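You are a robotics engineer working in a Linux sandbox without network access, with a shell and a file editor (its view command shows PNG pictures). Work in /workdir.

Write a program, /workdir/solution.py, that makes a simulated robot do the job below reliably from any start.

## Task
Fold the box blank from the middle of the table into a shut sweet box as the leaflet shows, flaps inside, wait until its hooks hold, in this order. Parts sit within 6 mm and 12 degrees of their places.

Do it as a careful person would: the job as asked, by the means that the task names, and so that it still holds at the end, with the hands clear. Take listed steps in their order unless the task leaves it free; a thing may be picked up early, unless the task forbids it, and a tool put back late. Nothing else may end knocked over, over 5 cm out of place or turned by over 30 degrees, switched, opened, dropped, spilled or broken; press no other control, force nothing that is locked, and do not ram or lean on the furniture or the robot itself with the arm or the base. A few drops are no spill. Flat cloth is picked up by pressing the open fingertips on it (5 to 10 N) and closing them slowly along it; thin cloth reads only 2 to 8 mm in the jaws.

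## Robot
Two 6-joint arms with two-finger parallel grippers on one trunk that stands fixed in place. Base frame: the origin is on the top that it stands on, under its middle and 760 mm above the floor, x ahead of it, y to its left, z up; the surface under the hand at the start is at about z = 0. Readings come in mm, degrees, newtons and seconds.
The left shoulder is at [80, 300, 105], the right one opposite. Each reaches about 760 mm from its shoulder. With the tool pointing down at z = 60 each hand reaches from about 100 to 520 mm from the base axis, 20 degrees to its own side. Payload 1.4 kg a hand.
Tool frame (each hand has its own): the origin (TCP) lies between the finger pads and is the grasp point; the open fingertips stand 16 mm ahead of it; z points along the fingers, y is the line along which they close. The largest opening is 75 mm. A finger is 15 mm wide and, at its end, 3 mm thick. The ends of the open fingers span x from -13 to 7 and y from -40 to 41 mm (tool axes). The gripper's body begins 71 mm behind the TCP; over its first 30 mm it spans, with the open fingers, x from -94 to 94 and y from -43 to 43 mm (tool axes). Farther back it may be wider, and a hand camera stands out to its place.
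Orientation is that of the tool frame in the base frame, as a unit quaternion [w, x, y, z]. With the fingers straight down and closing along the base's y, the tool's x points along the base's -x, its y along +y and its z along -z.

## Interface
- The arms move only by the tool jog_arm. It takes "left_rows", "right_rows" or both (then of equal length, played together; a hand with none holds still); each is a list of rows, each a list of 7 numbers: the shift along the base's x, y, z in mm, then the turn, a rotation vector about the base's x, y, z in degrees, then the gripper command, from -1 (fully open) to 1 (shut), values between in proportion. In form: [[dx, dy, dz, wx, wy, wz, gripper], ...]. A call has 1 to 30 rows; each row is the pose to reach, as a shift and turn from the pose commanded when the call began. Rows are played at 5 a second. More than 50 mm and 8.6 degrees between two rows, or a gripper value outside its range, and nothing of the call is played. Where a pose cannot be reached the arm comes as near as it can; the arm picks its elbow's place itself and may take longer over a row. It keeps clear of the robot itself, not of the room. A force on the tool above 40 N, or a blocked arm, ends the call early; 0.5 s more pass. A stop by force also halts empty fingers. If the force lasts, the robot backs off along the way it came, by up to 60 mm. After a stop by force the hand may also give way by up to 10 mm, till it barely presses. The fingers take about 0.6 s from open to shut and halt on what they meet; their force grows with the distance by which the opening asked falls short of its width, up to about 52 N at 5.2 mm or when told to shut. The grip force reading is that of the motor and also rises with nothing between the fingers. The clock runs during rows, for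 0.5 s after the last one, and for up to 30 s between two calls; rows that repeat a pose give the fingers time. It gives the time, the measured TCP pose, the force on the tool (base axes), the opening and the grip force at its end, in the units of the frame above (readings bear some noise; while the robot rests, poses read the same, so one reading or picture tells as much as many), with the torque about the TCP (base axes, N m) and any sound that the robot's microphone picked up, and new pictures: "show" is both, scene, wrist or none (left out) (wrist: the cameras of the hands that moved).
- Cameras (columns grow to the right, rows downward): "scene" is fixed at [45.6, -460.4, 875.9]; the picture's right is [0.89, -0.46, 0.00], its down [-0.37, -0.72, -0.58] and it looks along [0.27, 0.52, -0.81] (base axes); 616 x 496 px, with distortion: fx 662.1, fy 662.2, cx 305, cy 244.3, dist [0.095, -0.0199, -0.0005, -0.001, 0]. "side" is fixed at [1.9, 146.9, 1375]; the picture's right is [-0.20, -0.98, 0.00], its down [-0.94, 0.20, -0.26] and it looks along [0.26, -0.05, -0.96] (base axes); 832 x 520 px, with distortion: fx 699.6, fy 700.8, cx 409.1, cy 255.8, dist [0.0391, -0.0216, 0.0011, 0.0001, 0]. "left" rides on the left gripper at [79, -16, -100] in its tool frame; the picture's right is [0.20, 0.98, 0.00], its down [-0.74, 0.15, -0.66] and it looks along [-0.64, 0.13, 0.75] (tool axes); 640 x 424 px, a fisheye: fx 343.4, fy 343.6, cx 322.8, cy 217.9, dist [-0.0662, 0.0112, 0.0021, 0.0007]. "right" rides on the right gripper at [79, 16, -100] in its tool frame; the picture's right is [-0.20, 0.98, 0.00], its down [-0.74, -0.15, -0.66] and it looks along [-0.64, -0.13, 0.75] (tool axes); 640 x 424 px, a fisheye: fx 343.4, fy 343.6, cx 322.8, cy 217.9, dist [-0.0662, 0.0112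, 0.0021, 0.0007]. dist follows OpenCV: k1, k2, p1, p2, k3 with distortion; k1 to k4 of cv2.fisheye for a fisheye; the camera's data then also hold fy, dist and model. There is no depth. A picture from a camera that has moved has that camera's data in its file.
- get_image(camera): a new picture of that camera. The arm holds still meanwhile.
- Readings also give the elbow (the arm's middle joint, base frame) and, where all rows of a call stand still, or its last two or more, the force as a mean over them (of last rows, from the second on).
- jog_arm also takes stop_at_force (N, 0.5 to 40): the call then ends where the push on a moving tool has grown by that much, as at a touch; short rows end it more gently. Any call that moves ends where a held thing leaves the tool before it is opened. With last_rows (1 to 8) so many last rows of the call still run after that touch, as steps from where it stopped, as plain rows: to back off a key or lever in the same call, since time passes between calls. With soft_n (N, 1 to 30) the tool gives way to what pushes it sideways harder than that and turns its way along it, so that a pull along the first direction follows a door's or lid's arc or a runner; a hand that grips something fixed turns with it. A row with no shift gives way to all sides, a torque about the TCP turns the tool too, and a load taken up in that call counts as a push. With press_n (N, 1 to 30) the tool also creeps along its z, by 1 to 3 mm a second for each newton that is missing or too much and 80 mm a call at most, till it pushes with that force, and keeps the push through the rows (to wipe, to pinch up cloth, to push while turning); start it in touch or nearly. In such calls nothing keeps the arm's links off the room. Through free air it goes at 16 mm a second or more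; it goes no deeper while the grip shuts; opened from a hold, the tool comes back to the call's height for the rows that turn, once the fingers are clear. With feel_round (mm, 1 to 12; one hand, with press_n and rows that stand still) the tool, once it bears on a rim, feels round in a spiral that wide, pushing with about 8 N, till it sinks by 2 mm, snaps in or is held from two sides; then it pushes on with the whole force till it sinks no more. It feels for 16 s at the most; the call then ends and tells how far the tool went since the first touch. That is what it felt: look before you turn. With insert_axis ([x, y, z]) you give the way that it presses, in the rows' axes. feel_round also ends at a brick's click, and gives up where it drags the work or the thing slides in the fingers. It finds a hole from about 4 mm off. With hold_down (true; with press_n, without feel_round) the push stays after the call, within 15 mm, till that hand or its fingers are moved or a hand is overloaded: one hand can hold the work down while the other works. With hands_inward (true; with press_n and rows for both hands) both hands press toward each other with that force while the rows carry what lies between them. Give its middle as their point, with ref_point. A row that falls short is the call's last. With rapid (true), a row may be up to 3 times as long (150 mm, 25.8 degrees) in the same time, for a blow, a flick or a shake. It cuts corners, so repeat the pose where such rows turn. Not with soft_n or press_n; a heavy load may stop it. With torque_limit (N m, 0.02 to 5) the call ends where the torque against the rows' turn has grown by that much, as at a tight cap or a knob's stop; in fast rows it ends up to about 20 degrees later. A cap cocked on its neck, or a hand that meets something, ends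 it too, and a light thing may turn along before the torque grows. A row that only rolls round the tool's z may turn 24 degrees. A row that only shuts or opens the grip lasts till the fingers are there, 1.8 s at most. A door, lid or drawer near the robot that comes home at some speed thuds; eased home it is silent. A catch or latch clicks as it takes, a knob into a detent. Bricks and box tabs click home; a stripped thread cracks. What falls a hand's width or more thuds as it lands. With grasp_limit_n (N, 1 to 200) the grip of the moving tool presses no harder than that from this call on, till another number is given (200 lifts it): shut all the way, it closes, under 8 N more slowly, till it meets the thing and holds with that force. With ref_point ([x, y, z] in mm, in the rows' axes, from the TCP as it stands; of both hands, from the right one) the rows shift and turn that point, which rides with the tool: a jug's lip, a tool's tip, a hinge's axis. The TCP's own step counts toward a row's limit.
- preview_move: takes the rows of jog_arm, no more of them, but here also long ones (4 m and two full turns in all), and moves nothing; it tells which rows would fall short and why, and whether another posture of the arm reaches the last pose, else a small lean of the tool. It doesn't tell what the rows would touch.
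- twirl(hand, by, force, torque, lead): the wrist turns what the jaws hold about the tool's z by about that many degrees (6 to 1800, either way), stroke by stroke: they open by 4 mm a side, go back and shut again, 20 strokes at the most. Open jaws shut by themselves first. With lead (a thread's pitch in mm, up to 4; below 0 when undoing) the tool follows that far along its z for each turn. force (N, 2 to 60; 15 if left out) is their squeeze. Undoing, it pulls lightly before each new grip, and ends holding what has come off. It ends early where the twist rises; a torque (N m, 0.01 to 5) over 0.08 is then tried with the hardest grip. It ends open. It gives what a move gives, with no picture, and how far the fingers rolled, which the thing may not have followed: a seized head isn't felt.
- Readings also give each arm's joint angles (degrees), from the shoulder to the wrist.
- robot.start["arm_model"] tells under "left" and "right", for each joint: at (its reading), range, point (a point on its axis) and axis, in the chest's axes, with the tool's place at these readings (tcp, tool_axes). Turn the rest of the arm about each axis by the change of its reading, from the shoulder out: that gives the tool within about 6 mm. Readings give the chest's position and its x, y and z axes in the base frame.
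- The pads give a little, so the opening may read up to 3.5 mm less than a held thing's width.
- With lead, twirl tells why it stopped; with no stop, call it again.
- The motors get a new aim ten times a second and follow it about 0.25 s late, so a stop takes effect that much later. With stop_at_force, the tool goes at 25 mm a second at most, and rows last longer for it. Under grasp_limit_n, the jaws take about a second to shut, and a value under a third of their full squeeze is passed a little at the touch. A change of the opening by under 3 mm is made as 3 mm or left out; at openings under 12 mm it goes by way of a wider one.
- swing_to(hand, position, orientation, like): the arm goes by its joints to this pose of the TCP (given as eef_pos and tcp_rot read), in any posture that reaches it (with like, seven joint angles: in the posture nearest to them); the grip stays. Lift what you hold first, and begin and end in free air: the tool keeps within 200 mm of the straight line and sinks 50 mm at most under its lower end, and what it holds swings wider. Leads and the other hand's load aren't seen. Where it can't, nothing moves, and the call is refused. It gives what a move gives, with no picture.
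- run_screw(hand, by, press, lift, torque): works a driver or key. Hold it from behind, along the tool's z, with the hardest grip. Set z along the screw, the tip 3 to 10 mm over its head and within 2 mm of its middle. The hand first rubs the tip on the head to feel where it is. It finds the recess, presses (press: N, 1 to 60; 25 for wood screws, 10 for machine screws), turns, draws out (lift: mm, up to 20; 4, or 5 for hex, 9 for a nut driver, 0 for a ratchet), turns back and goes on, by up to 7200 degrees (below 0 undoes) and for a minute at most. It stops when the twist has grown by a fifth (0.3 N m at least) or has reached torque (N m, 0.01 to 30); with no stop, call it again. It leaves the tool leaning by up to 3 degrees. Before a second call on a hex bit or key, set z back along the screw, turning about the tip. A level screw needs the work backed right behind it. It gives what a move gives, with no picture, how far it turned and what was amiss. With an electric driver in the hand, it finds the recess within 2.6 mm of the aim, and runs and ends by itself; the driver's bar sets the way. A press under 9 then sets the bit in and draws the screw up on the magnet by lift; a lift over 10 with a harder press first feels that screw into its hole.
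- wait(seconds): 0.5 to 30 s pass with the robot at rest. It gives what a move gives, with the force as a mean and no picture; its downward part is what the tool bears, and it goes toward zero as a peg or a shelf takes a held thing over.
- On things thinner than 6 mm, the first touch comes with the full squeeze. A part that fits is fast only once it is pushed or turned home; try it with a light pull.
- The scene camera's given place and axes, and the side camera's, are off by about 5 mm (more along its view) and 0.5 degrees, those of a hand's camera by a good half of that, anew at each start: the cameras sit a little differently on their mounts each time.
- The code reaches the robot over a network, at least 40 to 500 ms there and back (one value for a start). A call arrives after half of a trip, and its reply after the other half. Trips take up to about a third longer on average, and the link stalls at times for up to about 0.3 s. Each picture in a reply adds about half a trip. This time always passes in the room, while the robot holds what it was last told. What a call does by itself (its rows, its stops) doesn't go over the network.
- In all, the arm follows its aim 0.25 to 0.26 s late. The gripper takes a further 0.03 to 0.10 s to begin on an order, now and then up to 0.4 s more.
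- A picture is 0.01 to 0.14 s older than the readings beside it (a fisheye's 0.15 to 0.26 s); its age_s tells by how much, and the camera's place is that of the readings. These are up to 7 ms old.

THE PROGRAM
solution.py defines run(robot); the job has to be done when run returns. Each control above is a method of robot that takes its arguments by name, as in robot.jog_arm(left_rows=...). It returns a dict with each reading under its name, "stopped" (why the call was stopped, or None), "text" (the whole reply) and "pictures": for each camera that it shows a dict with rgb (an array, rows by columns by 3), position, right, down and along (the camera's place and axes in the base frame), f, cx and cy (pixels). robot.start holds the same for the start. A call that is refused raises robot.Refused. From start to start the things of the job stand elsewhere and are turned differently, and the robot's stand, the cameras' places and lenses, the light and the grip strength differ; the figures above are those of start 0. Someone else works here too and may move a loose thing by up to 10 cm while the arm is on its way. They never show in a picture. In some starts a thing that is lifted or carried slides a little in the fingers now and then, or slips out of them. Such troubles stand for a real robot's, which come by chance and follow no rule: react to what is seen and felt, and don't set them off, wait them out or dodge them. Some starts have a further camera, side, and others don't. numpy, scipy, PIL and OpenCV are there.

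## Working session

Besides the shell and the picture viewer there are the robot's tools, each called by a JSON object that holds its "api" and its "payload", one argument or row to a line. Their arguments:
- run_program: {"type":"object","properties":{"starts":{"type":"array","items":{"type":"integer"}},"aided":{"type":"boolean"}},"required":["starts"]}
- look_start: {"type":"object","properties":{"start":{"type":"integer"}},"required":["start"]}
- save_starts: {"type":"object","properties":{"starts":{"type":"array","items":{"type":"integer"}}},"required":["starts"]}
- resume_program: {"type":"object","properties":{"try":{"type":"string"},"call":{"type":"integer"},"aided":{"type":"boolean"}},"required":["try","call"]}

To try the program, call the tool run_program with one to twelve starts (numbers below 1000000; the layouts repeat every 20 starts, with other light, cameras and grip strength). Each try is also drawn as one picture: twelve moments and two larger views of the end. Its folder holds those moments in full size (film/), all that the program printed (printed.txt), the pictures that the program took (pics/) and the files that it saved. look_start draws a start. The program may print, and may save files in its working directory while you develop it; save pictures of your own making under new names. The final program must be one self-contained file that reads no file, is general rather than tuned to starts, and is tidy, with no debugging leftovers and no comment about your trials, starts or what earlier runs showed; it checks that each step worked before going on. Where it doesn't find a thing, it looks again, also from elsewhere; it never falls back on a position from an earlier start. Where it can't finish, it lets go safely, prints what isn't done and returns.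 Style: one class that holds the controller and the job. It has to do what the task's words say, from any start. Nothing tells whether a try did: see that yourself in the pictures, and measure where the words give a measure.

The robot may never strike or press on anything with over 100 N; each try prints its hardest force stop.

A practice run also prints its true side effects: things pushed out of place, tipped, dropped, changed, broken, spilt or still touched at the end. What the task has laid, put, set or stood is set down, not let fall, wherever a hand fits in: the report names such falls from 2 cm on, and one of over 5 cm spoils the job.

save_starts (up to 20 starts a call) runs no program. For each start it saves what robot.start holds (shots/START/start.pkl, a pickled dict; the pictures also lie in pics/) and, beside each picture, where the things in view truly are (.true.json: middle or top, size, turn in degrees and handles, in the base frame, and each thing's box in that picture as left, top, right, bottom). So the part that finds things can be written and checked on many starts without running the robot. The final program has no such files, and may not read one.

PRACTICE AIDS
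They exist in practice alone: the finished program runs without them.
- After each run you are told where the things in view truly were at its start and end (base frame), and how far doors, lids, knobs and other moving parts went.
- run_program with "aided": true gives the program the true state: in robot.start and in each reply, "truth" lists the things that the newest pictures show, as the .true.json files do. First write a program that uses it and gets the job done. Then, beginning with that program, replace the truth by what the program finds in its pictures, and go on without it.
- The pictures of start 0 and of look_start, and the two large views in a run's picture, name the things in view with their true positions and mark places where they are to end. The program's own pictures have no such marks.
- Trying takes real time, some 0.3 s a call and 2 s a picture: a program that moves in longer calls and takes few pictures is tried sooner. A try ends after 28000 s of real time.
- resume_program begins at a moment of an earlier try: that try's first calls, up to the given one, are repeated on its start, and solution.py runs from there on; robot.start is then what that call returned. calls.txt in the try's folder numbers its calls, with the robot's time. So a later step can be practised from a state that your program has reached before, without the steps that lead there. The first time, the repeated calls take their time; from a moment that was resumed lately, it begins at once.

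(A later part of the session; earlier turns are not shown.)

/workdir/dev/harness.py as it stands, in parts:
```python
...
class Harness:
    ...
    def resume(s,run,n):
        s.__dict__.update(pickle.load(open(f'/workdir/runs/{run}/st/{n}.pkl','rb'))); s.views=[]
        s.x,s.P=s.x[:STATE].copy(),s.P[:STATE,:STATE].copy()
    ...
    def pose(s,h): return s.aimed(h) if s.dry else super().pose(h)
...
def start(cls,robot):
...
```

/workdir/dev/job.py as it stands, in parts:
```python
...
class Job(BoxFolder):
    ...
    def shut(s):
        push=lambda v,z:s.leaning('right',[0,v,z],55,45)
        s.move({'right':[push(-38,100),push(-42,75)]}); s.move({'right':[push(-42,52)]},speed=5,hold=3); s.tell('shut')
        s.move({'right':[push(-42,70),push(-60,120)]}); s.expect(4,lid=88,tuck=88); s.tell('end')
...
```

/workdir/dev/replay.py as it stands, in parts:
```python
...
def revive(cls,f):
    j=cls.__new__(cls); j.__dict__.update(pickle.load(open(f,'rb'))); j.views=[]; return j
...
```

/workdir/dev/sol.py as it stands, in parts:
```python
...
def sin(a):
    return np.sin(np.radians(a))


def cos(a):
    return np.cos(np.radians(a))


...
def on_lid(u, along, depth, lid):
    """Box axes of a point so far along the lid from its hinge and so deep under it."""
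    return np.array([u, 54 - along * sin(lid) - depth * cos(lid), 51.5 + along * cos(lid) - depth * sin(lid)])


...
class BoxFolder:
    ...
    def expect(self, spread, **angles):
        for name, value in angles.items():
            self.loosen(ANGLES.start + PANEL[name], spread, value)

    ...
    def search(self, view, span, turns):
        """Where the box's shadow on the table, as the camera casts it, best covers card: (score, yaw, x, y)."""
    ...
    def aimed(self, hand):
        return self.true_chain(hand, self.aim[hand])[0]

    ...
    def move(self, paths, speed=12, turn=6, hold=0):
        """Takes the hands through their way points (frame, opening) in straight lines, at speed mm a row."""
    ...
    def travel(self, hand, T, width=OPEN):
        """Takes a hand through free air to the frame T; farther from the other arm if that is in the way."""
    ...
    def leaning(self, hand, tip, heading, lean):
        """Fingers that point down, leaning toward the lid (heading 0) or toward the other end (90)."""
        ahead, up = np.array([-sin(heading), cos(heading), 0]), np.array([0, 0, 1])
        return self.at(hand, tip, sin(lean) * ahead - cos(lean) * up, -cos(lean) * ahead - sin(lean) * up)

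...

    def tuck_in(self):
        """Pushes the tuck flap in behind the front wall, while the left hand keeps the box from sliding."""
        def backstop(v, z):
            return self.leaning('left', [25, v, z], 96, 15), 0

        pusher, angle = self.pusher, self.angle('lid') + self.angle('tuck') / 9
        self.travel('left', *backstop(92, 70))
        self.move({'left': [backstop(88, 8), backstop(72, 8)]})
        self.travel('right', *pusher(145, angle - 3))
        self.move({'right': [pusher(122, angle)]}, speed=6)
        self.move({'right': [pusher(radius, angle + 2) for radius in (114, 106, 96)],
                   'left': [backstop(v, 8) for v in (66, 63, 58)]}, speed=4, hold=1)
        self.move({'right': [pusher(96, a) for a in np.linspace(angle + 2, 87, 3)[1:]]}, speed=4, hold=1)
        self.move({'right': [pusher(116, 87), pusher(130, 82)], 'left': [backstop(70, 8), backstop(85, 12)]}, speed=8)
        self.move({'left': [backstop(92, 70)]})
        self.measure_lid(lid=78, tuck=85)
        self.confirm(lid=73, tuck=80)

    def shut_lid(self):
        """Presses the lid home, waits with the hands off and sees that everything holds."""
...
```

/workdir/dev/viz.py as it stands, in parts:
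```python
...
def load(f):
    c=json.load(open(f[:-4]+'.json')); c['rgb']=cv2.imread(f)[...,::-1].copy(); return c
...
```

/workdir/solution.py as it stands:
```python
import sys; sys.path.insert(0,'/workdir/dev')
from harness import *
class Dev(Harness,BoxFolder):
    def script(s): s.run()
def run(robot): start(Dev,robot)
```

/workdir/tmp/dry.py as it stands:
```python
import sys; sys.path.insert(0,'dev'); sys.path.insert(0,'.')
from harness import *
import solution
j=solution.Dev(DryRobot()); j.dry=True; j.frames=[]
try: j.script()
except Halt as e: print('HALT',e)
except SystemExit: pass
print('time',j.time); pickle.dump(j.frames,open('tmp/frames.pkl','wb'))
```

```bash
cd /workdir; for s in 710 712 700 703 706 709 715 718; do echo "--- $s"; grep -A1 -E '^== #[0-9]+ t=[0-9]+ [^ ]*tuck_in:[0-9]+ ' runs/059_start$s/full.txt | grep -v '^--' | sed -E 's/_run_code:88.//' | sed -n '3,8p' | cut -c1-260; done; grep -E '^#(211|224) look' runs/059_start710/full.txt | cut -c1-420
```

```text
--- 710
== #215 t=426 tuck_in:1255 279 -21 1 y-94 t0 
      | r at [ -0.5 -54.4 108.5] err [-0.4 -0.2  1.5] [ 0.3  0.2 -0.1] F [ 0.4 -1.4  1.7] w 0.0
== #216 t=428 tuck_in:1256 272 -21 1 y-93 t0 tuck=50 lid=66
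      | r at [ -0.1 -32.9  93.1] err [-0.1 -0.2  1.2] [ 0.   0.1 -0.2] F [-0.1 -1.   0.7] w 0.0 | l at [-25.2  60.4   6. ] err [-0.2  2.4 -0.8] [0.6 0.2 0. ] F [1.4 2.  0.1] w 0.0
== #217 t=431 tuck_in:1258 272 -20 1 y-93 t0 tuck=63 lid=72
      | r at [-14.  -28.5  77.1] err [-13.9  13.5  22.1] [ 3.7  4.7 -0.9] F [0.6 0.9 7.5] w 0.0
--- 712
== #235 t=450 tuck_in:1255 284 -17 1 y-91 t0 
      | r at [  0.6 -56.2 103.3] err [ 0.6 -0.2 -0. ] [-0.5 -0.3 -0.1] F [ 0.4 -0.3  1.1] w 0.0
== #236 t=452 tuck_in:1256 284 -17 1 y-91 t1 tuck=91 lid=65
      | r at [ -1.5 -43.1  86.7] err [-1.6 -9.1 -2.3] [-2.2 -0.1  1.5] F [ 1.1 -5.6  2.1] w 0.0 | l at [-23.9  68.1   7.8] err [ 1.1 10.1  0.9] [ 2.1 -0.1 -0.3] F [-2.   4.7  0.9] w 0.0
== #237 t=455 tuck_in:1258 285 -17 1 y-91 t0 tuck=102 lid=76
      | r at [ -4.6 -50.   55.5] err [-4.6 -8.   0.2] [-1.8  0.7  1.8] F [ 0.5 -2.3  2.1] w 0.0
--- 700
== #215 t=427 tuck_in:1255 271 -7 1 y-91 t0 
      | r at [  0.  -55.2 106. ] err [-0.1 -0.7 -0.2] [ 0.  -0.1 -0.2] F [ 0.3 -1.6  1.5] w 0.0
== #216 t=430 tuck_in:1256 271 -6 1 y-91 t1 tuck=102 lid=60
      | r at [ -2.  -41.1  90.2] err [-2.1 -8.2 -1.1] [-1.8  0.2  1.1] F [ 1.7 -4.7  1.5] w 0.0 | l at [-24.1  66.9   7.7] err [0.9 8.9 0.8] [ 2.  -0.2 -0.1] F [0.1 4.5 0.8] w 0.0
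== #217 t=433 tuck_in:1258 272 -7 1 y-91 t0 lid=82
      | r at [ -1.7 -51.4  51.6] err [-1.7 -9.4 -3.5] [-2.1 -0.3  1.6] F [ 1.  -2.9  1.8] w 0.0
--- 703
== #215 t=514 tuck_in:1255 279 -13 1 y-93 t0 tuck=50
      | r at [  0.5 -56.7 103.9] err [ 0.6 -0.8  0.2] [-0.3 -0.1 -0.1] F [ 1.  -1.9 -0. ] w 0.0
== #216 t=517 tuck_in:1256 278 -12 2 y-93 t2 tuck=102 lid=62
      | r at [ -1.  -42.4  86.2] err [-1.  -8.5 -3. ] [-2.1  0.2  1.4] F [ 1.8 -5.2  2.9] w 0.0 | l at [-23.3  68.7   7.4] err [ 1.7 10.8  0.6] [ 2.5 -0.3 -0.2] F [1.8 7.7 1.3] w 0.0
== #217 t=520 tuck_in:1258 278 -12 1 y-94 t0 back=89 lid=80
      | r at [ -2.  -51.8  53. ] err [-2.  -9.8 -2.1] [-2.   0.3  2.1] F [ 0.9 -4.6  4.8] w 0.0
--- 706
== #220 t=416 tuck_in:1255 255 -7 1 y-92 t0 
      | r at [ -0.4 -56.  103.8] err [-0.5  0.3  1. ] [-0.1  0.3 -0.1] F [-0.1 -0.4  1.1] w 0.0
== #221 t=419 tuck_in:1256 254 -7 2 y-91 t1 tuck=102 lid=61
      | r at [ -2.1 -41.3  87.4] err [-2.2 -7.1 -1.2] [-1.6  0.3  1.3] F [ 1.  -4.8  3.1] w 0.0 | l at [-24.6  67.9   7.3] err [0.4 9.9 0.4] [ 2.1 -0.2 -0.1] F [1.7 7.  2.4] w 0.0
== #222 t=422 tuck_in:1258 255 -7 1 y-91 t0 lid=80
      | r at [ -2.4 -50.1  53.6] err [-2.4 -8.1 -1.6] [-1.7  0.4  1.8] F [ 3.  -5.2  5.8] w 0.0
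--- 709
== #215 t=451 tuck_in:1255 271 -9 1 y-90 t0 
      | r at [ -0.2 -54.8 105.5] err [-0.2  0.3  0.5] [-0.1 -0.1 -0.2] F [ 0.5 -1.1  1.6] w 0.0
== #216 t=453 tuck_in:1256 270 -9 2 y-90 t1 tuck=102 lid=62
      | r at [ -2.4 -41.7  88.7] err [-2.4 -8.4 -1.6] [-2.   0.   1.4] F [-0.7 -4.9  2.6] w 0.0 | l at [-24.9  68.    7. ] err [ 0.1 10.   0.2] [ 2.2  0.2 -0.1] F [ 1.7  6.5 -0.6] w 0.0
== #217 t=456 tuck_in:1258 271 -9 1 y-90 t0 back=89 lid=81
      | r at [ -3.5 -50.8  54.1] err [-3.5 -8.8 -1. ] [-2.1  0.4  2. ] F [ 3.3 -4.9  6.4] w 0.0
--- 715
== #215 t=412 tuck_in:1255 256 -7 1 y-94 t0 
      | r at [ -0.3 -54.4 105.6] err [-0.3  0.6  0.1] [ 0.4  0.  -0.2] F [-2.3 -0.9  1.9] w 0.0
== #216 t=415 tuck_in:1256 255 -7 1 y-94 t0 tuck=93 lid=63
      | r at [ -3.7 -41.8  90.8] err [-3.7 -8.6  0.1] [-1.9  0.9  1.6] F [ 2.  -4.7  2.2] w 0.0 | l at [-23.7  68.4   7.4] err [ 1.3 10.4  0.5] [ 2.1  0.1 -0. ] F [0.4 5.7 1.2] w 0.0
== #217 t=417 tuck_in:1258 255 -8 1 y-94 t0 tuck=102 lid=74
      | r at [ -8.1 -49.8  58.9] err [-8.1 -7.7  3.8] [-1.6  1.9  1.8] F [-1.  -2.4  1.9] w 0.0
--- 718
== #215 t=406 tuck_in:1255 273 -3 1 y-94 t0 tuck=47
      | r at [  0.4 -55.4 104.5] err [0.4 0.5 0.8] [ 0.1 -0.1 -0.1] F [ 1.2 -0.7  1.6] w 0.0
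== #216 t=409 tuck_in:1256 272 -2 3 y-94 t2 tuck=102 lid=62
      | r at [ -0.4 -41.8  87.7] err [-0.4 -7.9 -1.6] [-1.6  0.3  1.3] F [ 1.4 -4.7  2.5] w 0.0 | l at [-24.1  67.9   8. ] err [0.9 9.9 1.2] [ 2.  -0.1 -0.2] F [1.6 6.2 0.1] w 0.0
== #217 t=412 tuck_in:1258 274 -2 1 y-94 t0 back=89 lid=80
      | r at [ -1.4 -50.2  53.6] err [-1.4 -8.2 -1.4] [-1.8  0.2  1.9] F [ 3.3 -4.8  5.6] w 0.0
#211 look ('left', 'right') share 0.77 pose [  0.    0.2 -92.9 279.6 -15.4   1.3] true [279.0, -21.0, 1.0] front=90(90) back=90(90) lid=57(57) tuck=45(43) endR=91(90) fhookR=89(89) bhookR=89(89) sideR=88(88) cornerR=91(88) endL=90(90) fhookL=89(89) bhookL=89(88) sideL=88(88) cornerL=89(88) 1.0s
#224 look ('left', 'right') share 0.82 pose [  0.1  -0.  -91.6 272.7 -15.1   1.3] true [272.0, -20.0, 1.0] front=90(89) back=90(90) lid=69(70) tuck=60(56) endR=91(90) fhookR=89(89) bhookR=89(89) sideR=88(88) cornerR=91(88) endL=90(90) fhookL=89(89) bhookL=89(89) sideL=88(88) cornerL=89(88) 0.8s
```

```bash
cd /workdir; cat > tmp/tk.py <<'E'
import sys,glob,re; sys.path.insert(0,'/workdir/dev')
from replay import *
for d in [d for p in sys.argv[1:] for d in sorted(glob.glob('runs/'+p))]:
    try: L=[l for l in open(d+'/full.txt') if l.startswith('== #') and ' t=' in l]
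    except OSError: continue
    def st(l): return pickle.load(open(f"{d}/st/{int(l.split()[1][1:])}.pkl",'rb'))
    sw=[st(l)['tr'].get('tuck',0) for l in L if 'fold_tuck_flap' in l and 'swing' in l]
    T=[l for l in L if re.search(r'tuck_in:\d+ ',l)]
    for i in range(0,len(T)-3,6):
        a,b,c=(st(l) for l in T[i+1:i+4]); e=a['x'][ANGLES]
        print(d[5:].ljust(14),'max %3.0f'%max(sw or [0]),'est %.0f %.0f'%(e[PANEL['lid']],e[PANEL['tuck']]),' | '.join('%.0f %3.0f'%(s['tr']['lid'],s['tr']['tuck']) for s in (a,b,c)))
E
python tmp/tk.py '044*' '045*' '046*' '059*' 2>&1 | tail -50
```

```text
044_start108   max  91 est 58 46 57  45 | 59 102 | 79 102
044_start114   max  91 est 58 47 58  47 | 60 102 | 79 102
044_start213   max  94 est 58 47 58  46 | 60 102 | 80 102
044_start218   max  91 est 58 47 57  46 | 61 102 | 82 102
044_start219   max  93 est 57 48 57  46 | 60 102 | 80 102
044_start301   max  93 est 57 49 56  48 | 60 102 | 81 102
044_start306   max  89 est 59 48 59  49 | 62 102 | 80 102
044_start315   max  88 est 58 47 58  45 | 61 102 | 80 102
045_start402   max  95 est 58 48 58  48 | 58  48 | 61 102
045_start403   max  88 est 59 45 58  43 | 63  95 | 82 102
045_start407   max  92 est 58 47 58  47 | 60 102 | 81 102
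045_start408   max  91 est 59 49 58  48 | 59 102 | 79 102
045_start411   max  89 est 59 47 58  46 | 61 102 | 78 102
045_start416   max  95 est 58 48 58  46 | 60 102 | 80 102
046_start502   max  90 est 57 45 57  44 | 58 102 | 81 102
046_start505   max  90 est 59 46 58  51 | 66 102 | 80 102
046_start509   max  89 est 58 47 57  45 | 61 102 | 78 102
046_start511   max  90 est 59 49 59  49 | 63 102 | 80 102
046_start514   max  90 est 59 49 58  50 | 62 102 | 78 102
046_start517   max  98 est 58 47 58  45 | 60 102 | 80 102
059_start700   max  92 est 57 49 57  47 | 60 102 | 82 102
059_start703   max  92 est 58 49 57  50 | 62 102 | 80 102
059_start706   max  92 est 59 48 58  48 | 61 102 | 80 102
059_start709   max  90 est 58 47 58  47 | 62 102 | 81 102
059_start710   max  89 est 57 45 57  43 | 66  50 | 72  63
059_start710   max  89 est 71 49 70  56 | 75  83 | 74 102
059_start712   max  90 est 59 45 59  45 | 65  91 | 76 102
059_start715   max  89 est 58 44 58  43 | 63  93 | 74 102
059_start718   max  93 est 58 49 58  47 | 62 102 | 80 102
```

```bash
cd /workdir; cat > tmp/tk2.py <<'E'
import sys,glob,re; sys.path.insert(0,'/workdir/dev')
from replay import *
for d in [d for p in sys.argv[1:] for d in sorted(glob.glob('runs/'+p))]:
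    A=open(d+'/full.txt').read().split('\n')
    idx=[i for i,l in enumerate(A) if l.startswith('== #') and ' t=' in l and 'fold_tuck_flap' in l and 'swing' in l]
    def st(l,k=0): return pickle.load(open(f"{d}/st/{int(l.split()[1][1:])+k}.pkl",'rb'))
    l=A[idx[0]]; s=st(l); b=st(l,-1); j=revive(BoxFolder,f"{d}/st/{int(l.split()[1][1:])}.pkl")
    print(d[5:],'before est lid %.0f tuck %.0f true %.0f %.0f'%(b['x'][ANGLES][3],b['x'][ANGLES][4],b['tr']['lid'],b['tr']['tuck']),'cmd %.0f'%s['x'][ANGLES][4],'true lid %.0f tuck %.0f'%(s['tr']['lid'],s['tr']['tuck']),'tilt',s['tb']['tilt'],j.aim['right'].round())
    print(A[idx[0]+1][:140])
print(j.model['right']['range'].T)
E
python tmp/tk2.py '059*'
```

```text
059_start700 before est lid -5 tuck 28 true -4 28 cmd 90 true lid -4 tuck 92 tilt 1 [ 46. -20. 171. -58.  82. -86.]
      | r at [ 42.7  47.5 155.8] err [0.1 1.3 3.5] [ 0.4  0.2 -0.2] F [ 2.  -1.1  3.9] w 0.2
059_start703 before est lid -5 tuck 28 true -5 29 cmd 90 true lid -6 tuck 92 tilt 1 [ 47. -26. 172. -56.  84. -85.]
      | r at [ 43.   50.4 156.3] err [0.5 0.6 4.1] [ 0.5  0.3 -0.1] F [ 0.5 -0.2  3. ] w 0.4
059_start706 before est lid -4 tuck 28 true -4 29 cmd 90 true lid -5 tuck 92 tilt 1 [ 52. -22. 171. -54.  89. -86.]
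      | r at [ 42.5  50.  156.1] err [0.1 0.7 4.3] [0.7 0.6 0.1] F [-0.5  0.3  3.5] w 0.3
059_start709 before est lid -4 tuck 26 true -4 27 cmd 88 true lid -4 tuck 90 tilt 1 [ 45. -22. 171. -55.  80. -84.]
      | r at [ 41.8  47.  156.7] err [-0.7  0.6  4.3] [ 0.7  0.1 -0.2] F [1.2 0.8 3.1] w 0.2
059_start710 before est lid -4 tuck 26 true -3 27 cmd 88 true lid -3 tuck 89 tilt 0 [ 45. -23. 171. -54.  84. -84.]
      | r at [ 42.   45.6 155.6] err [-0.2 -0.2  3.1] [ 0.4  0.3 -0.1] F [1.2 0.9 3.2] w 0.2
059_start712 before est lid -4 tuck 27 true -4 27 cmd 88 true lid -4 tuck 90 tilt 1 [ 43. -28. 171. -53.  78. -82.]
      | r at [ 42.4  48.7 156.7] err [0.1 0.4 4.2] [ 0.9  0.2 -0. ] F [1.2 0.1 1.2] w 0.3
059_start715 before est lid -5 tuck 29 true -5 28 cmd 88 true lid -5 tuck 89 tilt 1 [ 52. -27. 171. -49.  91. -85.]
      | r at [ 41.5  51.3 156.3] err [-1.3  1.4  3.9] [ 0.5  0.2 -0.1] F [-0.2  1.9  2.9] w 0.3
059_start718 before est lid -4 tuck 25 true -4 25 cmd 92 true lid -4 tuck 93 tilt 0 [ 50. -15. 172. -65.  88. -89.]
      | r at [ 43.4  46.8 155.7] err [ 0.9 -0.5  4.2] [0.4 0.3 0.2] F [0.6 0.2 2.9] w 0.2
[[-148.  -88.    2.  -88.    2. -118.]
 [ 173.  118.  175.   88.  178.  118.]]
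```

```bash
cd /workdir; cat tmp/probe3.py
cat > tmp/probe4.py <<'E'
import sys; sys.path.insert(0,'/workdir/dev')
from harness import *
RUN,N='059_start710',211
WAY=[(125,0.5),(120,2.5),(114,3),(110,3),(106,2.5),(96,2)]
class Dev(Harness,BoxFolder):
    def script(s):
        s.resume(RUN,N); s.loud=True
        def backstop(v,z): return s.leaning('left',[25,v,z],96,15),0
        pusher,angle=s.pusher,s.angle('lid')+s.angle('tuck')/9
        s.travel('left',*backstop(92,70))
        s.move({'left':[backstop(88,8),backstop(72,8)]})
        s.travel('right',*pusher(145,angle-3))
        s.move({'right':[pusher(WAY[0][0],angle+WAY[0][1])]},speed=6)
        for (r,a),v in zip(WAY[1:],np.linspace(69,58,len(WAY)-1)):
            s.move({'right':[pusher(r,angle+a)],'left':[backstop(v,8)]},speed=4)
            print(r,a,s.tr['lid'],s.tr['tuck'])
def run(robot): start(Dev,robot)
E
cp tmp/probe4.py solution.py; sed -n 205,214p runs/059_start710/calls.txt
```

```text
import sys; sys.path.insert(0,'/workdir/dev')
from harness import *
STATEFILE='/workdir/tmp/again_052_start47286/st/after243.pkl'
class Dev(Harness,BoxFolder):
    once=True
    def script(s):
        now=dict(s.robot.start); s.__dict__.update(pickle.load(open(STATEFILE,'rb'))); s.now.update(now); s.n=0
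        s.aim={h:s.joints(h) for h in HANDS}; s.width={h:OPEN for h in HANDS}
        s.run()
def run(robot): start(Dev,robot)
205 410.1 s jog_arm
206 412.0 s jog_arm
207 413.2 s jog_arm
208 415.8 s jog_arm
209 417.0 s wait
210 417.1 s get_image
211 417.4 s get_image
212 421.0 s jog_arm
213 423.3 s jog_arm
214 424.4 s jog_arm
```

{"api": "resume_program", "payload": {
  "try": "059_start710",
  "call": 211,
  "aided": true
}}

```text
start 710: the program ran to its end; ended at 430 s after 9 calls; force stops 0; side effects: blank back is still touched; picture: runs/060_start710/film.png
truly, at the start (base frame, mm): box blank middle [290.0, -10.0, 1.0], turned -81.0 degrees; far front hook tab middle [426.0, 342.0, 26.0], turned to 20.0 degrees (shut 90.0, open 0.0); far lid corner tab middle [359.0, 224.0, 14.0], turned to 16.0 degrees (shut 90.0, open 0.0); far front hook tab middle [355.0, 400.0, 12.0], turned to -0.0 degrees (shut 90.0, open 0.0); far end wall middle [478.0, 396.0, 25.0], turned to 22.0 degrees (shut 90.0, open 0.0); front wall middle [342.0, 408.0, 20.0], turned to 13.0 degrees (shut 90.0, open 0.0); near lid corner tab middle [343.0, 399.0, 3.0], turned to 0.0 degrees (shut 90.0, open 0.0); near lid corner tab middle [334.0, 395.0, 2.0], turned to 0.0 degrees (shut 90.0, open 0.0); mobile phone middle [311.0, -378.0, 5.0], turned -93.0 degrees; near lid corner tab middle [337.0, 410.0, 4.0], turned to 0.0 degrees (shut 90.0, open 0.0); far lid side flap middle [367.0, 161.0, 11.0], turned to 33.9 degrees (shut 90.0, open 0.0); near lid corner tab middle [300.0, 392.0, 1.0], turned to 0.0 degrees (shut 90.0, open 0.0); box blank middle [392.0, 468.0, 16.0], turned -130.0 degrees; tuck flap middle [256.0, 210.0, 9.0], turned to 34.0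 degrees (shut 90.0, open 0.0); near lid side flap middle [603.0, -261.0, 139.0], turned to 88.7 degrees (shut 90.0, open 0.0); front wall middle [322.0, 462.0, 14.0], turned to -0.0 degrees (shut 90.0, open 0.0)
truly, at the end (base frame, mm): box blank middle [273.0, -20.0, 1.0], turned 176.0 degrees; tuck flap middle [216.0, -17.0, 85.0], turned to 51.1 degrees (shut 90.0, open 0.0); back wall middle [326.0, -24.0, 26.0], turned to 90.3 degrees (shut 90.0, open 0.0); lid middle [278.0, -21.0, 71.0], turned to 66.6 degrees (shut 90.0, open 0.0); near back hook tab middle [315.0, 68.0, 23.0], turned to 88.5 degrees (shut 90.0, open 0.0); front wall middle [218.0, -17.0, 26.0], turned to 89.4 degrees (shut 90.0, open 0.0); far lid corner tab middle [217.0, -103.0, 68.0], turned to 88.2 degrees (shut 90.0, open 0.0); near end wall middle [278.0, 69.0, 25.0], turned to 89.6 degrees (shut 90.0, open 0.0); far lid side flap middle [264.0, -107.0, 55.0], turned to 88.5 degrees (shut 90.0, open 0.0); near lid side flap middle [275.0, 67.0, 55.0], turned to 88.5 degrees (shut 90.0, open 0.0); near lid corner tab middle [228.0, 69.0, 68.0], turned to 88.2 degrees (shut 90.0, open 0.0); far front hook tab middle [230.0, -108.0, 24.0], turned to 88.9 degrees (shut 90.0, open 0.0); far end wall middle [267.0, -109.0, 25.0], turned to 89.7 degrees (shut 90.0, open 0.0); near front hook tab middle [242.0, 73.0, 24.0], turned to 88.7 degrees (shut 90.0, open 0.0); far back hook tab middle [303.0, -113.0, 23.0], turned to 88.8 degrees (shut 90.0, open 0.0); far lid side flap middle [579.0, -99.0, 84.0], turned to 88.7 degrees (shut 90.0, open 0.0)
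truly, parts that move: far front hook tab turns from 90 (shut) to 0 (open) degrees: 20 at the start, 20 to 20 on the way, 20 at the end; far lid corner tab turns from 90 (shut) to 0 (open) degrees: 16 at the start, 14.4 to 117 on the way, 88.2 at the end; far front hook tab turns from 90 (shut) to 0 (open) degrees: -0 at the start, -0 to -0 on the way, -0 at the end; far end wall turns from 90 (shut) to 0 (open) degrees: 22 at the start, 22 to 91.2 on the way, 89.7 at the end; front wall turns from 90 (shut) to 0 (open) degrees: 13 at the start, 13 to 13 on the way, 13 at the end; near lid corner tab turns from 90 (shut) to 0 (open) degrees: 0 at the start, 0 to 0 on the way, 0 at the end; near lid corner tab turns from 90 (shut) to 0 (open) degrees: 0 at the start, 0 to 0 on the way, 0 at the end; near lid corner tab turns from 90 (shut) to 0 (open) degrees: 0 at the start, 0 to 0 on the way, 0 at the end
== #212 t=420 _run_code:88/travel:757 279 -21 1 y-94 t0 
== #213 t=422 _run_module_as_main:203/_run_code:88 279 -21 1 y-94 t0 
== #214 t=423 _run_code:88/travel:757 279 -21 1 y-94 t0 
== #215 t=425 _run_module_as_main:203/_run_code:88 279 -21 1 y-94 t0 
== #216 t=426 _run_module_as_main:203/_run_code:88 279 -21 1 y-94 t0 lid=60
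120 2.5 60.1 43.0
== #217 t=427 _run_module_as_main:203/_run_code:88 280 -21 1 y-94 t0 tuck=47 lid=62
114 3 62.3 47.0
== #218 t=428 _run_module_as_main:203/_run_code:88 279 -21 1 y-94 t0 tuck=52
110 3 64.1 52.2
== #219 t=429 _run_module_as_main:203/_run_code:88 277 -21 1 y-94 t0 lid=66
106 2.5 66.5 51.6
== #220 t=430 _run_module_as_main:203/_run_code:88 273 -20 1 y-94 t0 
96 2 66.6 51.1
== END cornerR=88 sideR=88 tuck=51 cornerL=88 sideL=88 lid=67 bhookL=88 back=90 bhookR=89 endL=90 fhookL=89 front=89 fhookR=89 endR=90
```

```bash
cd /workdir; cat > tmp/tk3.py <<'E'
import sys,glob,re; sys.path.insert(0,'/workdir/dev')
from replay import *
for d in [d for p in sys.argv[1:] for d in sorted(glob.glob('runs/'+p))]:
    L=[l for l in open(d+'/full.txt') if l.startswith('== #') and ' t=' in l]
    def st(l): return pickle.load(open(f"{d}/st/{int(l.split()[1][1:])}.pkl",'rb'))
    a=[i for i,l in enumerate(L) if 'fold_tuck_flap' in l and 'swing' in l][0]; b=[i for i,l in enumerate(L) if 'tuck_in' in l][0]
    print(d[5:],' '.join('%.0f'%st(l)['tr']['tuck'] for l in L[a:b+1]),'| sideR',' '.join('%.0f'%st(l)['tr']['sideR'] for l in L[a-1:a+4]),'| cornerR',' '.join('%.0f'%st(l)['tr']['cornerR'] for l in L[a-1:a+4]))
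print([l.split()[3].split('/')[-1] for l in L[a:b+1]])
E
python tmp/tk3.py '046*' '059*'
```

```text
046_start502 90 54 45 45 45 45 44 44 44 44 44 44 44 44 44 44 44 44 44 44 44 44 44 44 44 44 44 44 44 44 44 44 43 45 44 44 44 44 44 44 44 44 44 44 44 44 44 44 44 44 | sideR 17 17 17 17 17 | cornerR 59 59 59 59 59
046_start505 90 56 45 45 45 45 44 47 46 46 46 46 46 46 46 46 46 46 46 46 46 46 46 46 | sideR 19 19 19 19 19 | cornerR 62 62 62 62 62
046_start509 89 56 44 44 44 44 43 47 45 45 45 45 45 45 45 | sideR 23 22 22 22 22 | cornerR 58 58 58 58 58
046_start511 90 55 45 45 45 45 44 47 46 46 46 46 46 46 46 | sideR 18 18 18 18 18 | cornerR 58 58 58 58 58
046_start514 90 55 45 45 45 45 44 46 46 46 46 46 46 46 46 | sideR 18 18 18 18 18 | cornerR 58 58 58 58 58
046_start517 98 56 50 50 50 50 45 45 45 45 45 45 45 45 45 | sideR 18 11 21 21 21 | cornerR 59 58 59 59 59
059_start700 92 55 46 46 46 46 45 44 47 47 47 47 47 47 47 47 | sideR 18 18 18 18 18 | cornerR 59 59 59 59 59
059_start703 92 56 47 47 47 47 45 45 47 47 47 47 47 47 47 47 | sideR 18 18 18 18 18 | cornerR 60 60 60 60 60
059_start706 92 56 46 46 46 46 44 44 46 46 46 46 46 46 46 46 | sideR 18 18 17 17 17 | cornerR 58 58 58 58 58
059_start709 90 56 45 45 45 45 44 44 46 46 46 45 45 45 45 45 | sideR 19 19 19 19 19 | cornerR 59 59 59 59 59
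059_start710 89 57 45 45 45 45 43 43 43 43 43 43 43 43 43 43 | sideR 18 18 18 18 18 | cornerR 59 59 59 59 59
059_start712 90 56 45 45 45 45 43 43 43 43 43 43 43 43 43 43 43 43 43 43 43 43 43 43 43 43 | sideR 18 18 18 18 18 | cornerR 59 59 59 59 59
059_start715 89 56 44 44 44 44 43 43 43 42 42 42 42 42 42 42 | sideR 18 18 18 18 18 | cornerR 59 59 59 59 59
059_start718 93 56 47 47 47 47 44 44 46 46 46 46 46 46 46 46 | sideR 18 18 18 18 18 | cornerR 59 59 59 59 59
['swing:822', 'swing:822', 'let_go:831', 'travel:757', 'travel:757', 'fold_side_flaps:1204', 'fold_side_flaps:1205', 'fold_side_flaps:1209', 'fold_side_flaps:1215', 'fold_side_flaps:1217', 'travel:757', 'lower_lid:1241', 'lower_lid:1242', 'travel:757', 'travel:757', 'travel:757']
```

```bash
cd /workdir; cat > tmp/probe4.py <<'E'
import sys; sys.path.insert(0,'/workdir/dev')
from harness import *
RUN,N='059_start710',211
class Dev(Harness,BoxFolder):
    def script(s):
        s.resume(RUN,N)
        def backstop(v,z): return s.leaning('left',[25,v,z],96,15),0
        lid,tuck=s.angle('lid'),s.angle('tuck')
        def edge(a,out=0,below=10,l=lid): return s.leaning('right',on_lid(0,106+30*cos(a),30*sin(a),l)-[0,out,below],55,52),0
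        def tell(t):
            if s.dry: return
            E=inv(s.box)@s.pose('right'); A=inv(s.box)@s.aimed('right')
            print(t,'lid',s.tr['lid'],'tuck',s.tr['tuck'],s.tb['centre'],s.tb['tilt'],E[:3,3].round(),(E-A)[:3,3].round())
        s.travel('left',*backstop(92,70))
        s.move({'left':[backstop(88,8),backstop(72,8)]})
        s.travel('right',*edge(tuck,16))
        s.move({'right':[edge(tuck,4)],'left':[backstop(66,8)]},speed=6); tell('near')
        for a,v in zip((55,70,85,100,112),(63,61,60,59,58)):
            s.move({'right':[edge(a,2)],'left':[backstop(v,8)]},speed=4); tell(a)
        for l,b in ((63,4),(69,-3),(75,-10),(81,-17)):
            s.move({'right':[edge(112,2,b,l)]},speed=4); tell((l,b))
def run(robot): start(Dev,robot)
E
cp tmp/probe4.py solution.py; python tmp/dry.py | cut -c1-170
```

```text
0 travel:757 l rows 8 margin 8 
1  l rows 8 margin 22 l.rack/lid=5 l.rack/back=5 l.f/lid=5 l.f/back=5 l.f/table=6
2 travel:757 r rows 2 margin 33 l.rack/lid=5 l.rack/back=5 l.f/lid=5 l.f/back=5 l.f/table=6 r.f/tuck=12
3  rl rows 3 margin 33 l.f/lid=-0 l.f/back=-0 r.f/tuck=2 l.rack/lid=2 l.rack/back=3 l.f/table=6
4  rl rows 2 margin 32 l.f/lid=-3 l.f/back=-3 r.f/tuck=0 l.rack/lid=1 l.rack/back=3 l.f/table=6 l.f/floor=11
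5  rl rows 2 margin 31 l.f/lid=-5 l.f/back=-4 r.f/tuck=-2 l.rack/lid=1 l.rack/back=3 l.f/table=6 r.rack/tuck=9
6  rl rows 2 margin 30 l.f/back=-5 l.f/lid=-5 r.f/tuck=-3 l.rack/lid=-0 r.rack/tuck=3 l.rack/back=3 l.f/table=6
7  rl rows 2 margin 30 l.f/lid=-6 l.f/back=-6 r.f/tuck=-5 r.rack/tuck=-4 l.rack/lid=-1 l.rack/back=3 l.f/table=6
8  rl rows 2 margin 30 l.f/back=-6 l.f/lid=-5 r.rack/tuck=-5 r.f/tuck=-5 l.rack/lid=-1 l.rack/back=3 r.rack/cornerR=5
9  r rows 2 margin 29 r.rack/tuck=-7 r.f/tuck=-5 l.f/back=-5 l.f/lid=-5 l.rack/lid=-1 r.rack/cornerR=3 l.rack/back=3
10  r rows 1 margin 28 r.rack/tuck=-8 l.f/back=-5 l.f/lid=-5 r.f/tuck=-5 l.rack/lid=-1 r.rack/cornerR=1 l.rack/back=3
11  r rows 1 margin 28 r.rack/tuck=-7 r.f/tuck=-5 l.f/back=-5 l.f/lid=-5 l.rack/lid=-1 r.rack/cornerR=-0 l.rack/back=3
12  r rows 1 margin 27 r.rack/tuck=-8 l.f/back=-5 l.f/lid=-5 r.f/tuck=-4 r.rack/cornerR=-2 l.rack/lid=-1 r.f/front=2
time 17.600000000000005
```

```bash
cd /workdir; sed -i 's/,55,52),0/,44,52),0/; s/below=10/below=8/' tmp/probe4.py; cp tmp/probe4.py solution.py; python tmp/dry.py | sed -E 's/ l\.[a-z]+\/[a-z]+=-?[0-9]+//g' | cut -c1-170
```

```text
0 travel:757 l rows 8 margin 8 
1  l rows 8 margin 22
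2 travel:757 r rows 2 margin 36 r.f/tuck=11
3  rl rows 2 margin 35 r.f/tuck=2
4  rl rows 2 margin 35 r.f/tuck=0
5  rl rows 2 margin 34 r.f/tuck=-1
6  rl rows 2 margin 33 r.f/tuck=-2
7  rl rows 2 margin 32 r.f/tuck=-4 r.rack/tuck=3
8  rl rows 2 margin 32 r.f/tuck=-5 r.rack/tuck=-3
9  r rows 2 margin 31 r.f/tuck=-5 r.rack/tuck=-3 r.rack/cornerR=5
10  r rows 1 margin 31 r.f/tuck=-5 r.rack/tuck=-3 r.rack/cornerR=5
11  r rows 1 margin 30 r.f/tuck=-5 r.rack/tuck=-4 r.f/front=3
12  r rows 1 margin 29 r.rack/tuck=-6 r.f/tuck=-4 r.f/front=2
time 17.400000000000006
```

{"api": "resume_program", "payload": {
  "try": "059_start710",
  "call": 211,
  "aided": true
}}

```text
start 710: the program ran to its end; ended at 434 s after 13 calls; force stops 0; side effects: blank front is still touched; blank back is still touched; blank tuck is still touched; picture: runs/061_start710/film.png
truly, at the start (base frame, mm): box blank middle [290.0, -10.0, 1.0], turned -81.0 degrees; far front hook tab middle [426.0, 342.0, 26.0], turned to 20.0 degrees (shut 90.0, open 0.0); far lid corner tab middle [359.0, 224.0, 14.0], turned to 16.0 degrees (shut 90.0, open 0.0); far front hook tab middle [355.0, 400.0, 12.0], turned to -0.0 degrees (shut 90.0, open 0.0); far end wall middle [478.0, 396.0, 25.0], turned to 22.0 degrees (shut 90.0, open 0.0); front wall middle [342.0, 408.0, 20.0], turned to 13.0 degrees (shut 90.0, open 0.0); near lid corner tab middle [343.0, 399.0, 3.0], turned to 0.0 degrees (shut 90.0, open 0.0); near lid corner tab middle [334.0, 395.0, 2.0], turned to 0.0 degrees (shut 90.0, open 0.0); mobile phone middle [311.0, -378.0, 5.0], turned -93.0 degrees; near lid corner tab middle [337.0, 410.0, 4.0], turned to 0.0 degrees (shut 90.0, open 0.0); far lid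 side flap middle [367.0, 161.0, 11.0], turned to 33.9 degrees (shut 90.0, open 0.0); near lid corner tab middle [300.0, 392.0, 1.0], turned to 0.0 degrees (shut 90.0, open 0.0); box blank middle [392.0, 468.0, 16.0], turned -130.0 degrees; tuck flap middle [256.0, 210.0, 9.0], turned to 34.0 degrees (shut 90.0, open 0.0); near lid side flap middle [603.0, -261.0, 139.0], turned to 88.7 degrees (shut 90.0, open 0.0); front wall middle [322.0, 462.0, 14.0], turned to -0.0 degrees (shut 90.0, open 0.0)
truly, at the end (base frame, mm): box blank middle [277.0, -20.0, 1.0], turned 176.0 degrees; tuck flap middle [235.0, -18.0, 91.0], turned to 102.0 degrees (shut 90.0, open 0.0); back wall middle [331.0, -24.0, 26.0], turned to 89.6 degrees (shut 90.0, open 0.0); front wall middle [223.0, -17.0, 26.0], turned to 89.1 degrees (shut 90.0, open 0.0); lid middle [286.0, -21.0, 78.0], turned to 59.5 degrees (shut 90.0, open 0.0); near back hook tab middle [320.0, 68.0, 24.0], turned to 88.5 degrees (shut 90.0, open 0.0); far lid corner tab middle [247.0, -104.0, 83.0], turned to 89.4 degrees (shut 90.0, open 0.0); near end wall middle [283.0, 69.0, 25.0], turned to 89.6 degrees (shut 90.0, open 0.0); far front hook tab middle [234.0, -108.0, 24.0], turned to 88.9 degrees (shut 90.0, open 0.0); far lid side flap middle [270.0, -108.0, 63.0], turned to 88.5 degrees (shut 90.0, open 0.0); near lid side flap middle [282.0, 67.0, 63.0], turned to 88.5 degrees (shut 90.0, open 0.0); near lid corner tab middle [258.0, 67.0, 83.0], turned to 89.4 degrees (shut 90.0, open 0.0); far end wall middle [271.0, -109.0, 25.0], turned to 89.7 degrees (shut 90.0, open 0.0); near front hook tab middle [246.0, 73.0, 24.0], turned to 88.8 degrees (shut 90.0, open 0.0); far back hook tab middle [307.0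, -113.0, 24.0], turned to 88.7 degrees (shut 90.0, open 0.0); far lid side flap middle [558.0, -111.0, 137.0], turned to 88.7 degrees (shut 90.0, open 0.0)
truly, parts that move: far front hook tab turns from 90 (shut) to 0 (open) degrees: 20 at the start, 20 to 20 on the way, 20 at the end; far lid corner tab turns from 90 (shut) to 0 (open) degrees: 16 at the start, 16 to 89.4 on the way, 89.4 at the end; far front hook tab turns from 90 (shut) to 0 (open) degrees: -0 at the start, -0 to -0 on the way, -0 at the end; far end wall turns from 90 (shut) to 0 (open) degrees: 22 at the start, 22 to 89.7 on the way, 89.7 at the end; front wall turns from 90 (shut) to 0 (open) degrees: 13 at the start, 13 to 13 on the way, 13 at the end; near lid corner tab turns from 90 (shut) to 0 (open) degrees: 0 at the start, 0 to 0 on the way, 0 at the end; near lid corner tab turns from 90 (shut) to 0 (open) degrees: 0 at the start, 0 to 0 on the way, 0 at the end; near lid corner tab turns from 90 (shut) to 0 (open) degrees: 0 at the start, 0 to 0 on the way, 0 at the end
near lid 56.6 tuck 42.7 [279.0, -21.0, 1.0] 0 [  1. -68.  94.] [1. 1. 1.]
55 lid 55.3 tuck 56.1 [278.0, -21.0, 1.0] 0 [  0. -65.  89.] [ 0. -0.  1.]
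70 lid 54.7 tuck 72.6 [276.0, -21.0, 1.0] 0 [ -0. -62.  82.] [-0. -1.  1.]
85 lid 54.9 tuck 87.2 [276.0, -21.0, 1.0] 0 [ -0. -57.  76.] [-0. -1.  0.]
100 lid 55.0 tuck 101.9 [276.0, -20.0, 1.0] 0 [ -0. -51.  71.] [-0. -2. -1.]
112 lid 60.1 tuck 102.0 [276.0, -21.0, 3.0] 2 [ -0. -49.  68.] [-0. -6. -2.]
(63, 4) lid 62.8 tuck 102.0 [276.0, -21.0, 3.0] 2 [ -0. -50.  63.] [-0. -5. -1.]
(69, -3) lid 64.2 tuck 102.0 [276.0, -21.0, 2.0] 2 [ -0. -51.  59.] [-0. -5. -2.]
(75, -10) lid 64.2 tuck 102.0 [276.0, -21.0, 2.0] 1 [ -0. -51.  56.] [-0. -5. -2.]
(81, -17) lid 59.5 tuck 102.0 [277.0, -20.0, 1.0] 0 [ -1. -50.  53.] [-1. -4. -1.]
```

```bash
cd /workdir; cp dev/sol.py dev/sol_v8.py; python - <<'E'
s=open('dev/sol.py').read()
old='''    def tuck_in(self):
'''
new='''    def bend_tuck_flap(self):
        """Bends the tuck flap right in by its edge; it then rests steeply enough to be pushed by its face."""
        def edge(angle, before=2):
            tip = on_lid(0, 106 + 30 * cos(angle), 30 * sin(angle), self.angle('lid')) - [0, before, 8]
            return self.leaning('right', tip, 44, 52), 0

        rest = self.angle('tuck')
        self.travel('right', *edge(rest, 18))
        self.move({'right': [edge(angle) for angle in np.linspace(rest, 106, 5)]}, speed=5, hold=1)
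        self.move({'right': [edge(85), edge(65), edge(52, 5), edge(52, 22)]}, speed=7)
        self.expect(3, tuck=50)

    def tuck_in(self):
'''
s=s.replace(old,new)
old='''        pusher, angle = self.pusher, self.angle('lid') + self.angle('tuck') / 9
        self.travel('left', *backstop(92, 70))
        self.move({'left': [backstop(88, 8), backstop(72, 8)]})
'''
new='''        self.travel('left', *backstop(92, 70))
        self.move({'left': [backstop(88, 8), backstop(68, 8)]})
        if self.angle('lid') < 63:
            self.bend_tuck_flap()
        pusher, angle = self.pusher, self.angle('lid') + self.angle('tuck') / 9
'''
assert old in s
s=s.replace(old,new)
open('dev/sol.py','w').write(s)
E
cat > tmp/probe4.py <<'E'
import sys; sys.path.insert(0,'/workdir/dev')
from harness import *
RUN,N='059_start710',211
class Dev(Harness,BoxFolder):
    once=True
    def script(s):
        s.resume(RUN,N); s.loud=True
        s.tuck_in(); s.shut_lid()
def run(robot): start(Dev,robot)
E
cp tmp/probe4.py solution.py; python tmp/dry.py | sed -E 's/ l\.[a-z]+\/[a-z]+=-?[0-9]+//g' | cut -c1-170 | head -12
```

```text
0 tuck_in:1263/travel:757 l rows 8 margin 8 
1 tuck_in:1264 l rows 8 margin 22
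2 bend_tuck_flap:1253/travel:757 r rows 2 margin 36
3 tuck_in:1266/bend_tuck_flap:1254 r rows 12 margin 32 r.f/tuck=-5 r.rack/tuck=0
4 tuck_in:1266/bend_tuck_flap:1255 r rows 9 margin 33 r.f/tuck=-4 r.rack/tuck=5
5 tuck_in:1268/travel:757 r rows 5 margin 38
6 tuck_in:1269 r rows 5 margin 37 r.f/tuck=1
7 tuck_in:1270 rl rows 8 margin 35 r.f/tuck=-2 r.f/lid=-0
8 tuck_in:1272 r rows 10 margin 28 r.rack/tuck=-8 r.f/tuck=-5 r.rack/cornerR=-2 r.f/lid=-1
9 tuck_in:1273 rl rows 6 margin 27 r.rack/tuck=-7 r.f/tuck=-4 r.rack/cornerR=-1 r.f/front=1
10 tuck_in:1274 l rows 5 margin 19 r.f/tuck=9 r.rack/tuck=11
11 measure_lid:1233/travel:757 r rows 2 margin 38 
```

{"api": "resume_program", "payload": {
  "try": "059_start710",
  "call": 211,
  "aided": true
}}

```text
start 710: the program ran to its end; ended at 489 s after 34 calls; force stops 0; side effects: none; picture: runs/062_start710/film.png
truly, at the start (base frame, mm): box blank middle [290.0, -10.0, 1.0], turned -81.0 degrees; far front hook tab middle [426.0, 342.0, 26.0], turned to 20.0 degrees (shut 90.0, open 0.0); far lid corner tab middle [359.0, 224.0, 14.0], turned to 16.0 degrees (shut 90.0, open 0.0); far front hook tab middle [355.0, 400.0, 12.0], turned to -0.0 degrees (shut 90.0, open 0.0); far end wall middle [478.0, 396.0, 25.0], turned to 22.0 degrees (shut 90.0, open 0.0); front wall middle [342.0, 408.0, 20.0], turned to 13.0 degrees (shut 90.0, open 0.0); near lid corner tab middle [343.0, 399.0, 3.0], turned to 0.0 degrees (shut 90.0, open 0.0); near lid corner tab middle [334.0, 395.0, 2.0], turned to 0.0 degrees (shut 90.0, open 0.0); mobile phone middle [311.0, -378.0, 5.0], turned -93.0 degrees; near lid corner tab middle [337.0, 410.0, 4.0], turned to 0.0 degrees (shut 90.0, open 0.0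); far lid side flap middle [367.0, 161.0, 11.0], turned to 33.9 degrees (shut 90.0, open 0.0); near lid corner tab middle [300.0, 392.0, 1.0], turned to 0.0 degrees (shut 90.0, open 0.0); box blank middle [392.0, 468.0, 16.0], turned -130.0 degrees; tuck flap middle [256.0, 210.0, 9.0], turned to 34.0 degrees (shut 90.0, open 0.0); near lid side flap middle [603.0, -261.0, 139.0], turned to 88.7 degrees (shut 90.0, open 0.0); front wall middle [322.0, 462.0, 14.0], turned to -0.0 degrees (shut 90.0, open 0.0)
truly, at the end (base frame, mm): far front hook tab middle [426.0, 342.0, 26.0], turned to 20.0 degrees (shut 90.0, open 0.0); far end wall middle [478.0, 396.0, 25.0], turned to 22.0 degrees (shut 90.0, open 0.0); far front hook tab middle [355.0, 400.0, 12.0], turned to -0.0 degrees (shut 90.0, open 0.0); front wall middle [342.0, 408.0, 20.0], turned to 13.0 degrees (shut 90.0, open 0.0); mobile phone middle [311.0, -378.0, 5.0], turned -93.0 degrees; near lid corner tab middle [343.0, 399.0, 3.0], turned to 0.0 degrees (shut 90.0, open 0.0); phone side key middle [326.0, -417.0, 5.0], slid to -0.0 (shut 0.0, open 1.0); near lid corner tab middle [334.0, 395.0, 2.0], turned to 0.0 degrees (shut 90.0, open 0.0); near lid corner tab middle [337.0, 410.0, 4.0], turned to 0.0 degrees (shut 90.0, open 0.0); near lid corner tab middle [300.0, 392.0, 1.0], turned to 0.0 degrees (shut 90.0, open 0.0); box blank middle [392.0, 468.0, 16.0], turned -130.0 degrees; front wall middle [322.0, 462.0, 14.0], turned to -0.0 degrees (shut 90.0, open 0.0); far back hook tab middle [523.0, 458.0, 23.0], turned to 22.0 degrees (shut 90.0, open 0.0); near lid side flap middle [603.0, -261.0, 139.0], turned to 88.7 degrees (shut 90.0, open 0.0); near lid side flap middle [599.0, -431.0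, 138.0], turned to 88.7 degrees (shut 90.0, open 0.0); box blank middle [377.0, 519.0, 15.0], turned -134.0 degrees
truly, parts that move: far front hook tab turns from 90 (shut) to 0 (open) degrees: 20 at the start, 20 to 20 on the way, 20 at the end; far lid corner tab turns from 90 (shut) to 0 (open) degrees: 16 at the start, 16 to 89.4 on the way, 89 at the end; far front hook tab turns from 90 (shut) to 0 (open) degrees: -0 at the start, -0 to -0 on the way, -0 at the end; far end wall turns from 90 (shut) to 0 (open) degrees: 22 at the start, 22 to 89.7 on the way, 22 at the end; front wall turns from 90 (shut) to 0 (open) degrees: 13 at the start, 13 to 13 on the way, 13 at the end; near lid corner tab turns from 90 (shut) to 0 (open) degrees: 0 at the start, 0 to 0 on the way, 0 at the end; near lid corner tab turns from 90 (shut) to 0 (open) degrees: 0 at the start, 0 to 0 on the way, 0 at the end; near lid corner tab turns from 90 (shut) to 0 (open) degrees: 0 at the start, 0 to 0 on the way, 0 at the end
== #212 t=420 tuck_in:1263/travel:757 279 -21 1 y-94 t0 
== #213 t=422 _run_code:88/tuck_in:1264 279 -21 1 y-94 t0 
== #214 t=423 bend_tuck_flap:1253/travel:757 279 -21 1 y-94 t0 
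== #215 t=427 tuck_in:1266/bend_tuck_flap:1254 281 -21 1 y-94 t0 tuck=99
== #216 t=429 tuck_in:1266/bend_tuck_flap:1255 281 -21 1 y-94 t0 tuck=54
== #217 t=431 tuck_in:1268/travel:757 281 -21 1 y-94 t0 
== #218 t=433 _run_code:88/tuck_in:1269 281 -21 1 y-94 t0 
== #219 t=435 _run_code:88/tuck_in:1270 278 -21 1 y-94 t1 tuck=102
== #220 t=438 _run_code:88/tuck_in:1272 280 -21 1 y-94 t0 back=89 lid=78
== #221 t=440 _run_code:88/tuck_in:1273 279 -22 1 y-94 t0 tuck=95
== #222 t=442 _run_code:88/tuck_in:1274 279 -22 1 y-94 t0 
== #223 t=443 measure_lid:1233/travel:757 279 -22 1 y-94 t0 
== #224 t=445 overlook:859/travel:757 279 -22 1 y-94 t0 
== #227   seen 0.78 tuck_in:1275/measure_lid:1235 
== #228 t=449 shut_lid:1280/travel:757 279 -22 1 y-94 t0 
== #229 t=452 _run_code:88/shut_lid:1281 279 -22 1 y-94 t0 tuck=85 lid=93
== #230 t=454 _run_code:88/shut_lid:1282 279 -22 1 y-94 t0 
== #231 t=457 park:835/travel:757 279 -22 1 y-94 t0 
== #233 t=465 overlook:859/travel:757 279 -22 1 y-94 t0 
== #234 t=468 overlook:859/travel:757 279 -22 1 y-94 t0 
== #238 t=472 overlook:859/travel:757 279 -22 1 y-94 t0 
== #239 t=474 overlook:859/travel:757 279 -22 1 y-94 t0 
== #242   seen 0.71 _run_code:88/shut_lid:1287 sideL=77(89) sideR=80(89) tuck=70(85)
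== #243 t=482 park:835/travel:757 279 -22 1 y-94 t0 
== #244 t=486 park:835/travel:757 279 -22 1 y-94 t0 
== END cornerR=89 sideR=89 tuck=85 cornerL=89 sideL=89 lid=93 bhookL=88 back=90 bhookR=89 endL=90 fhookL=89 front=89 fhookR=89 endR=90
```

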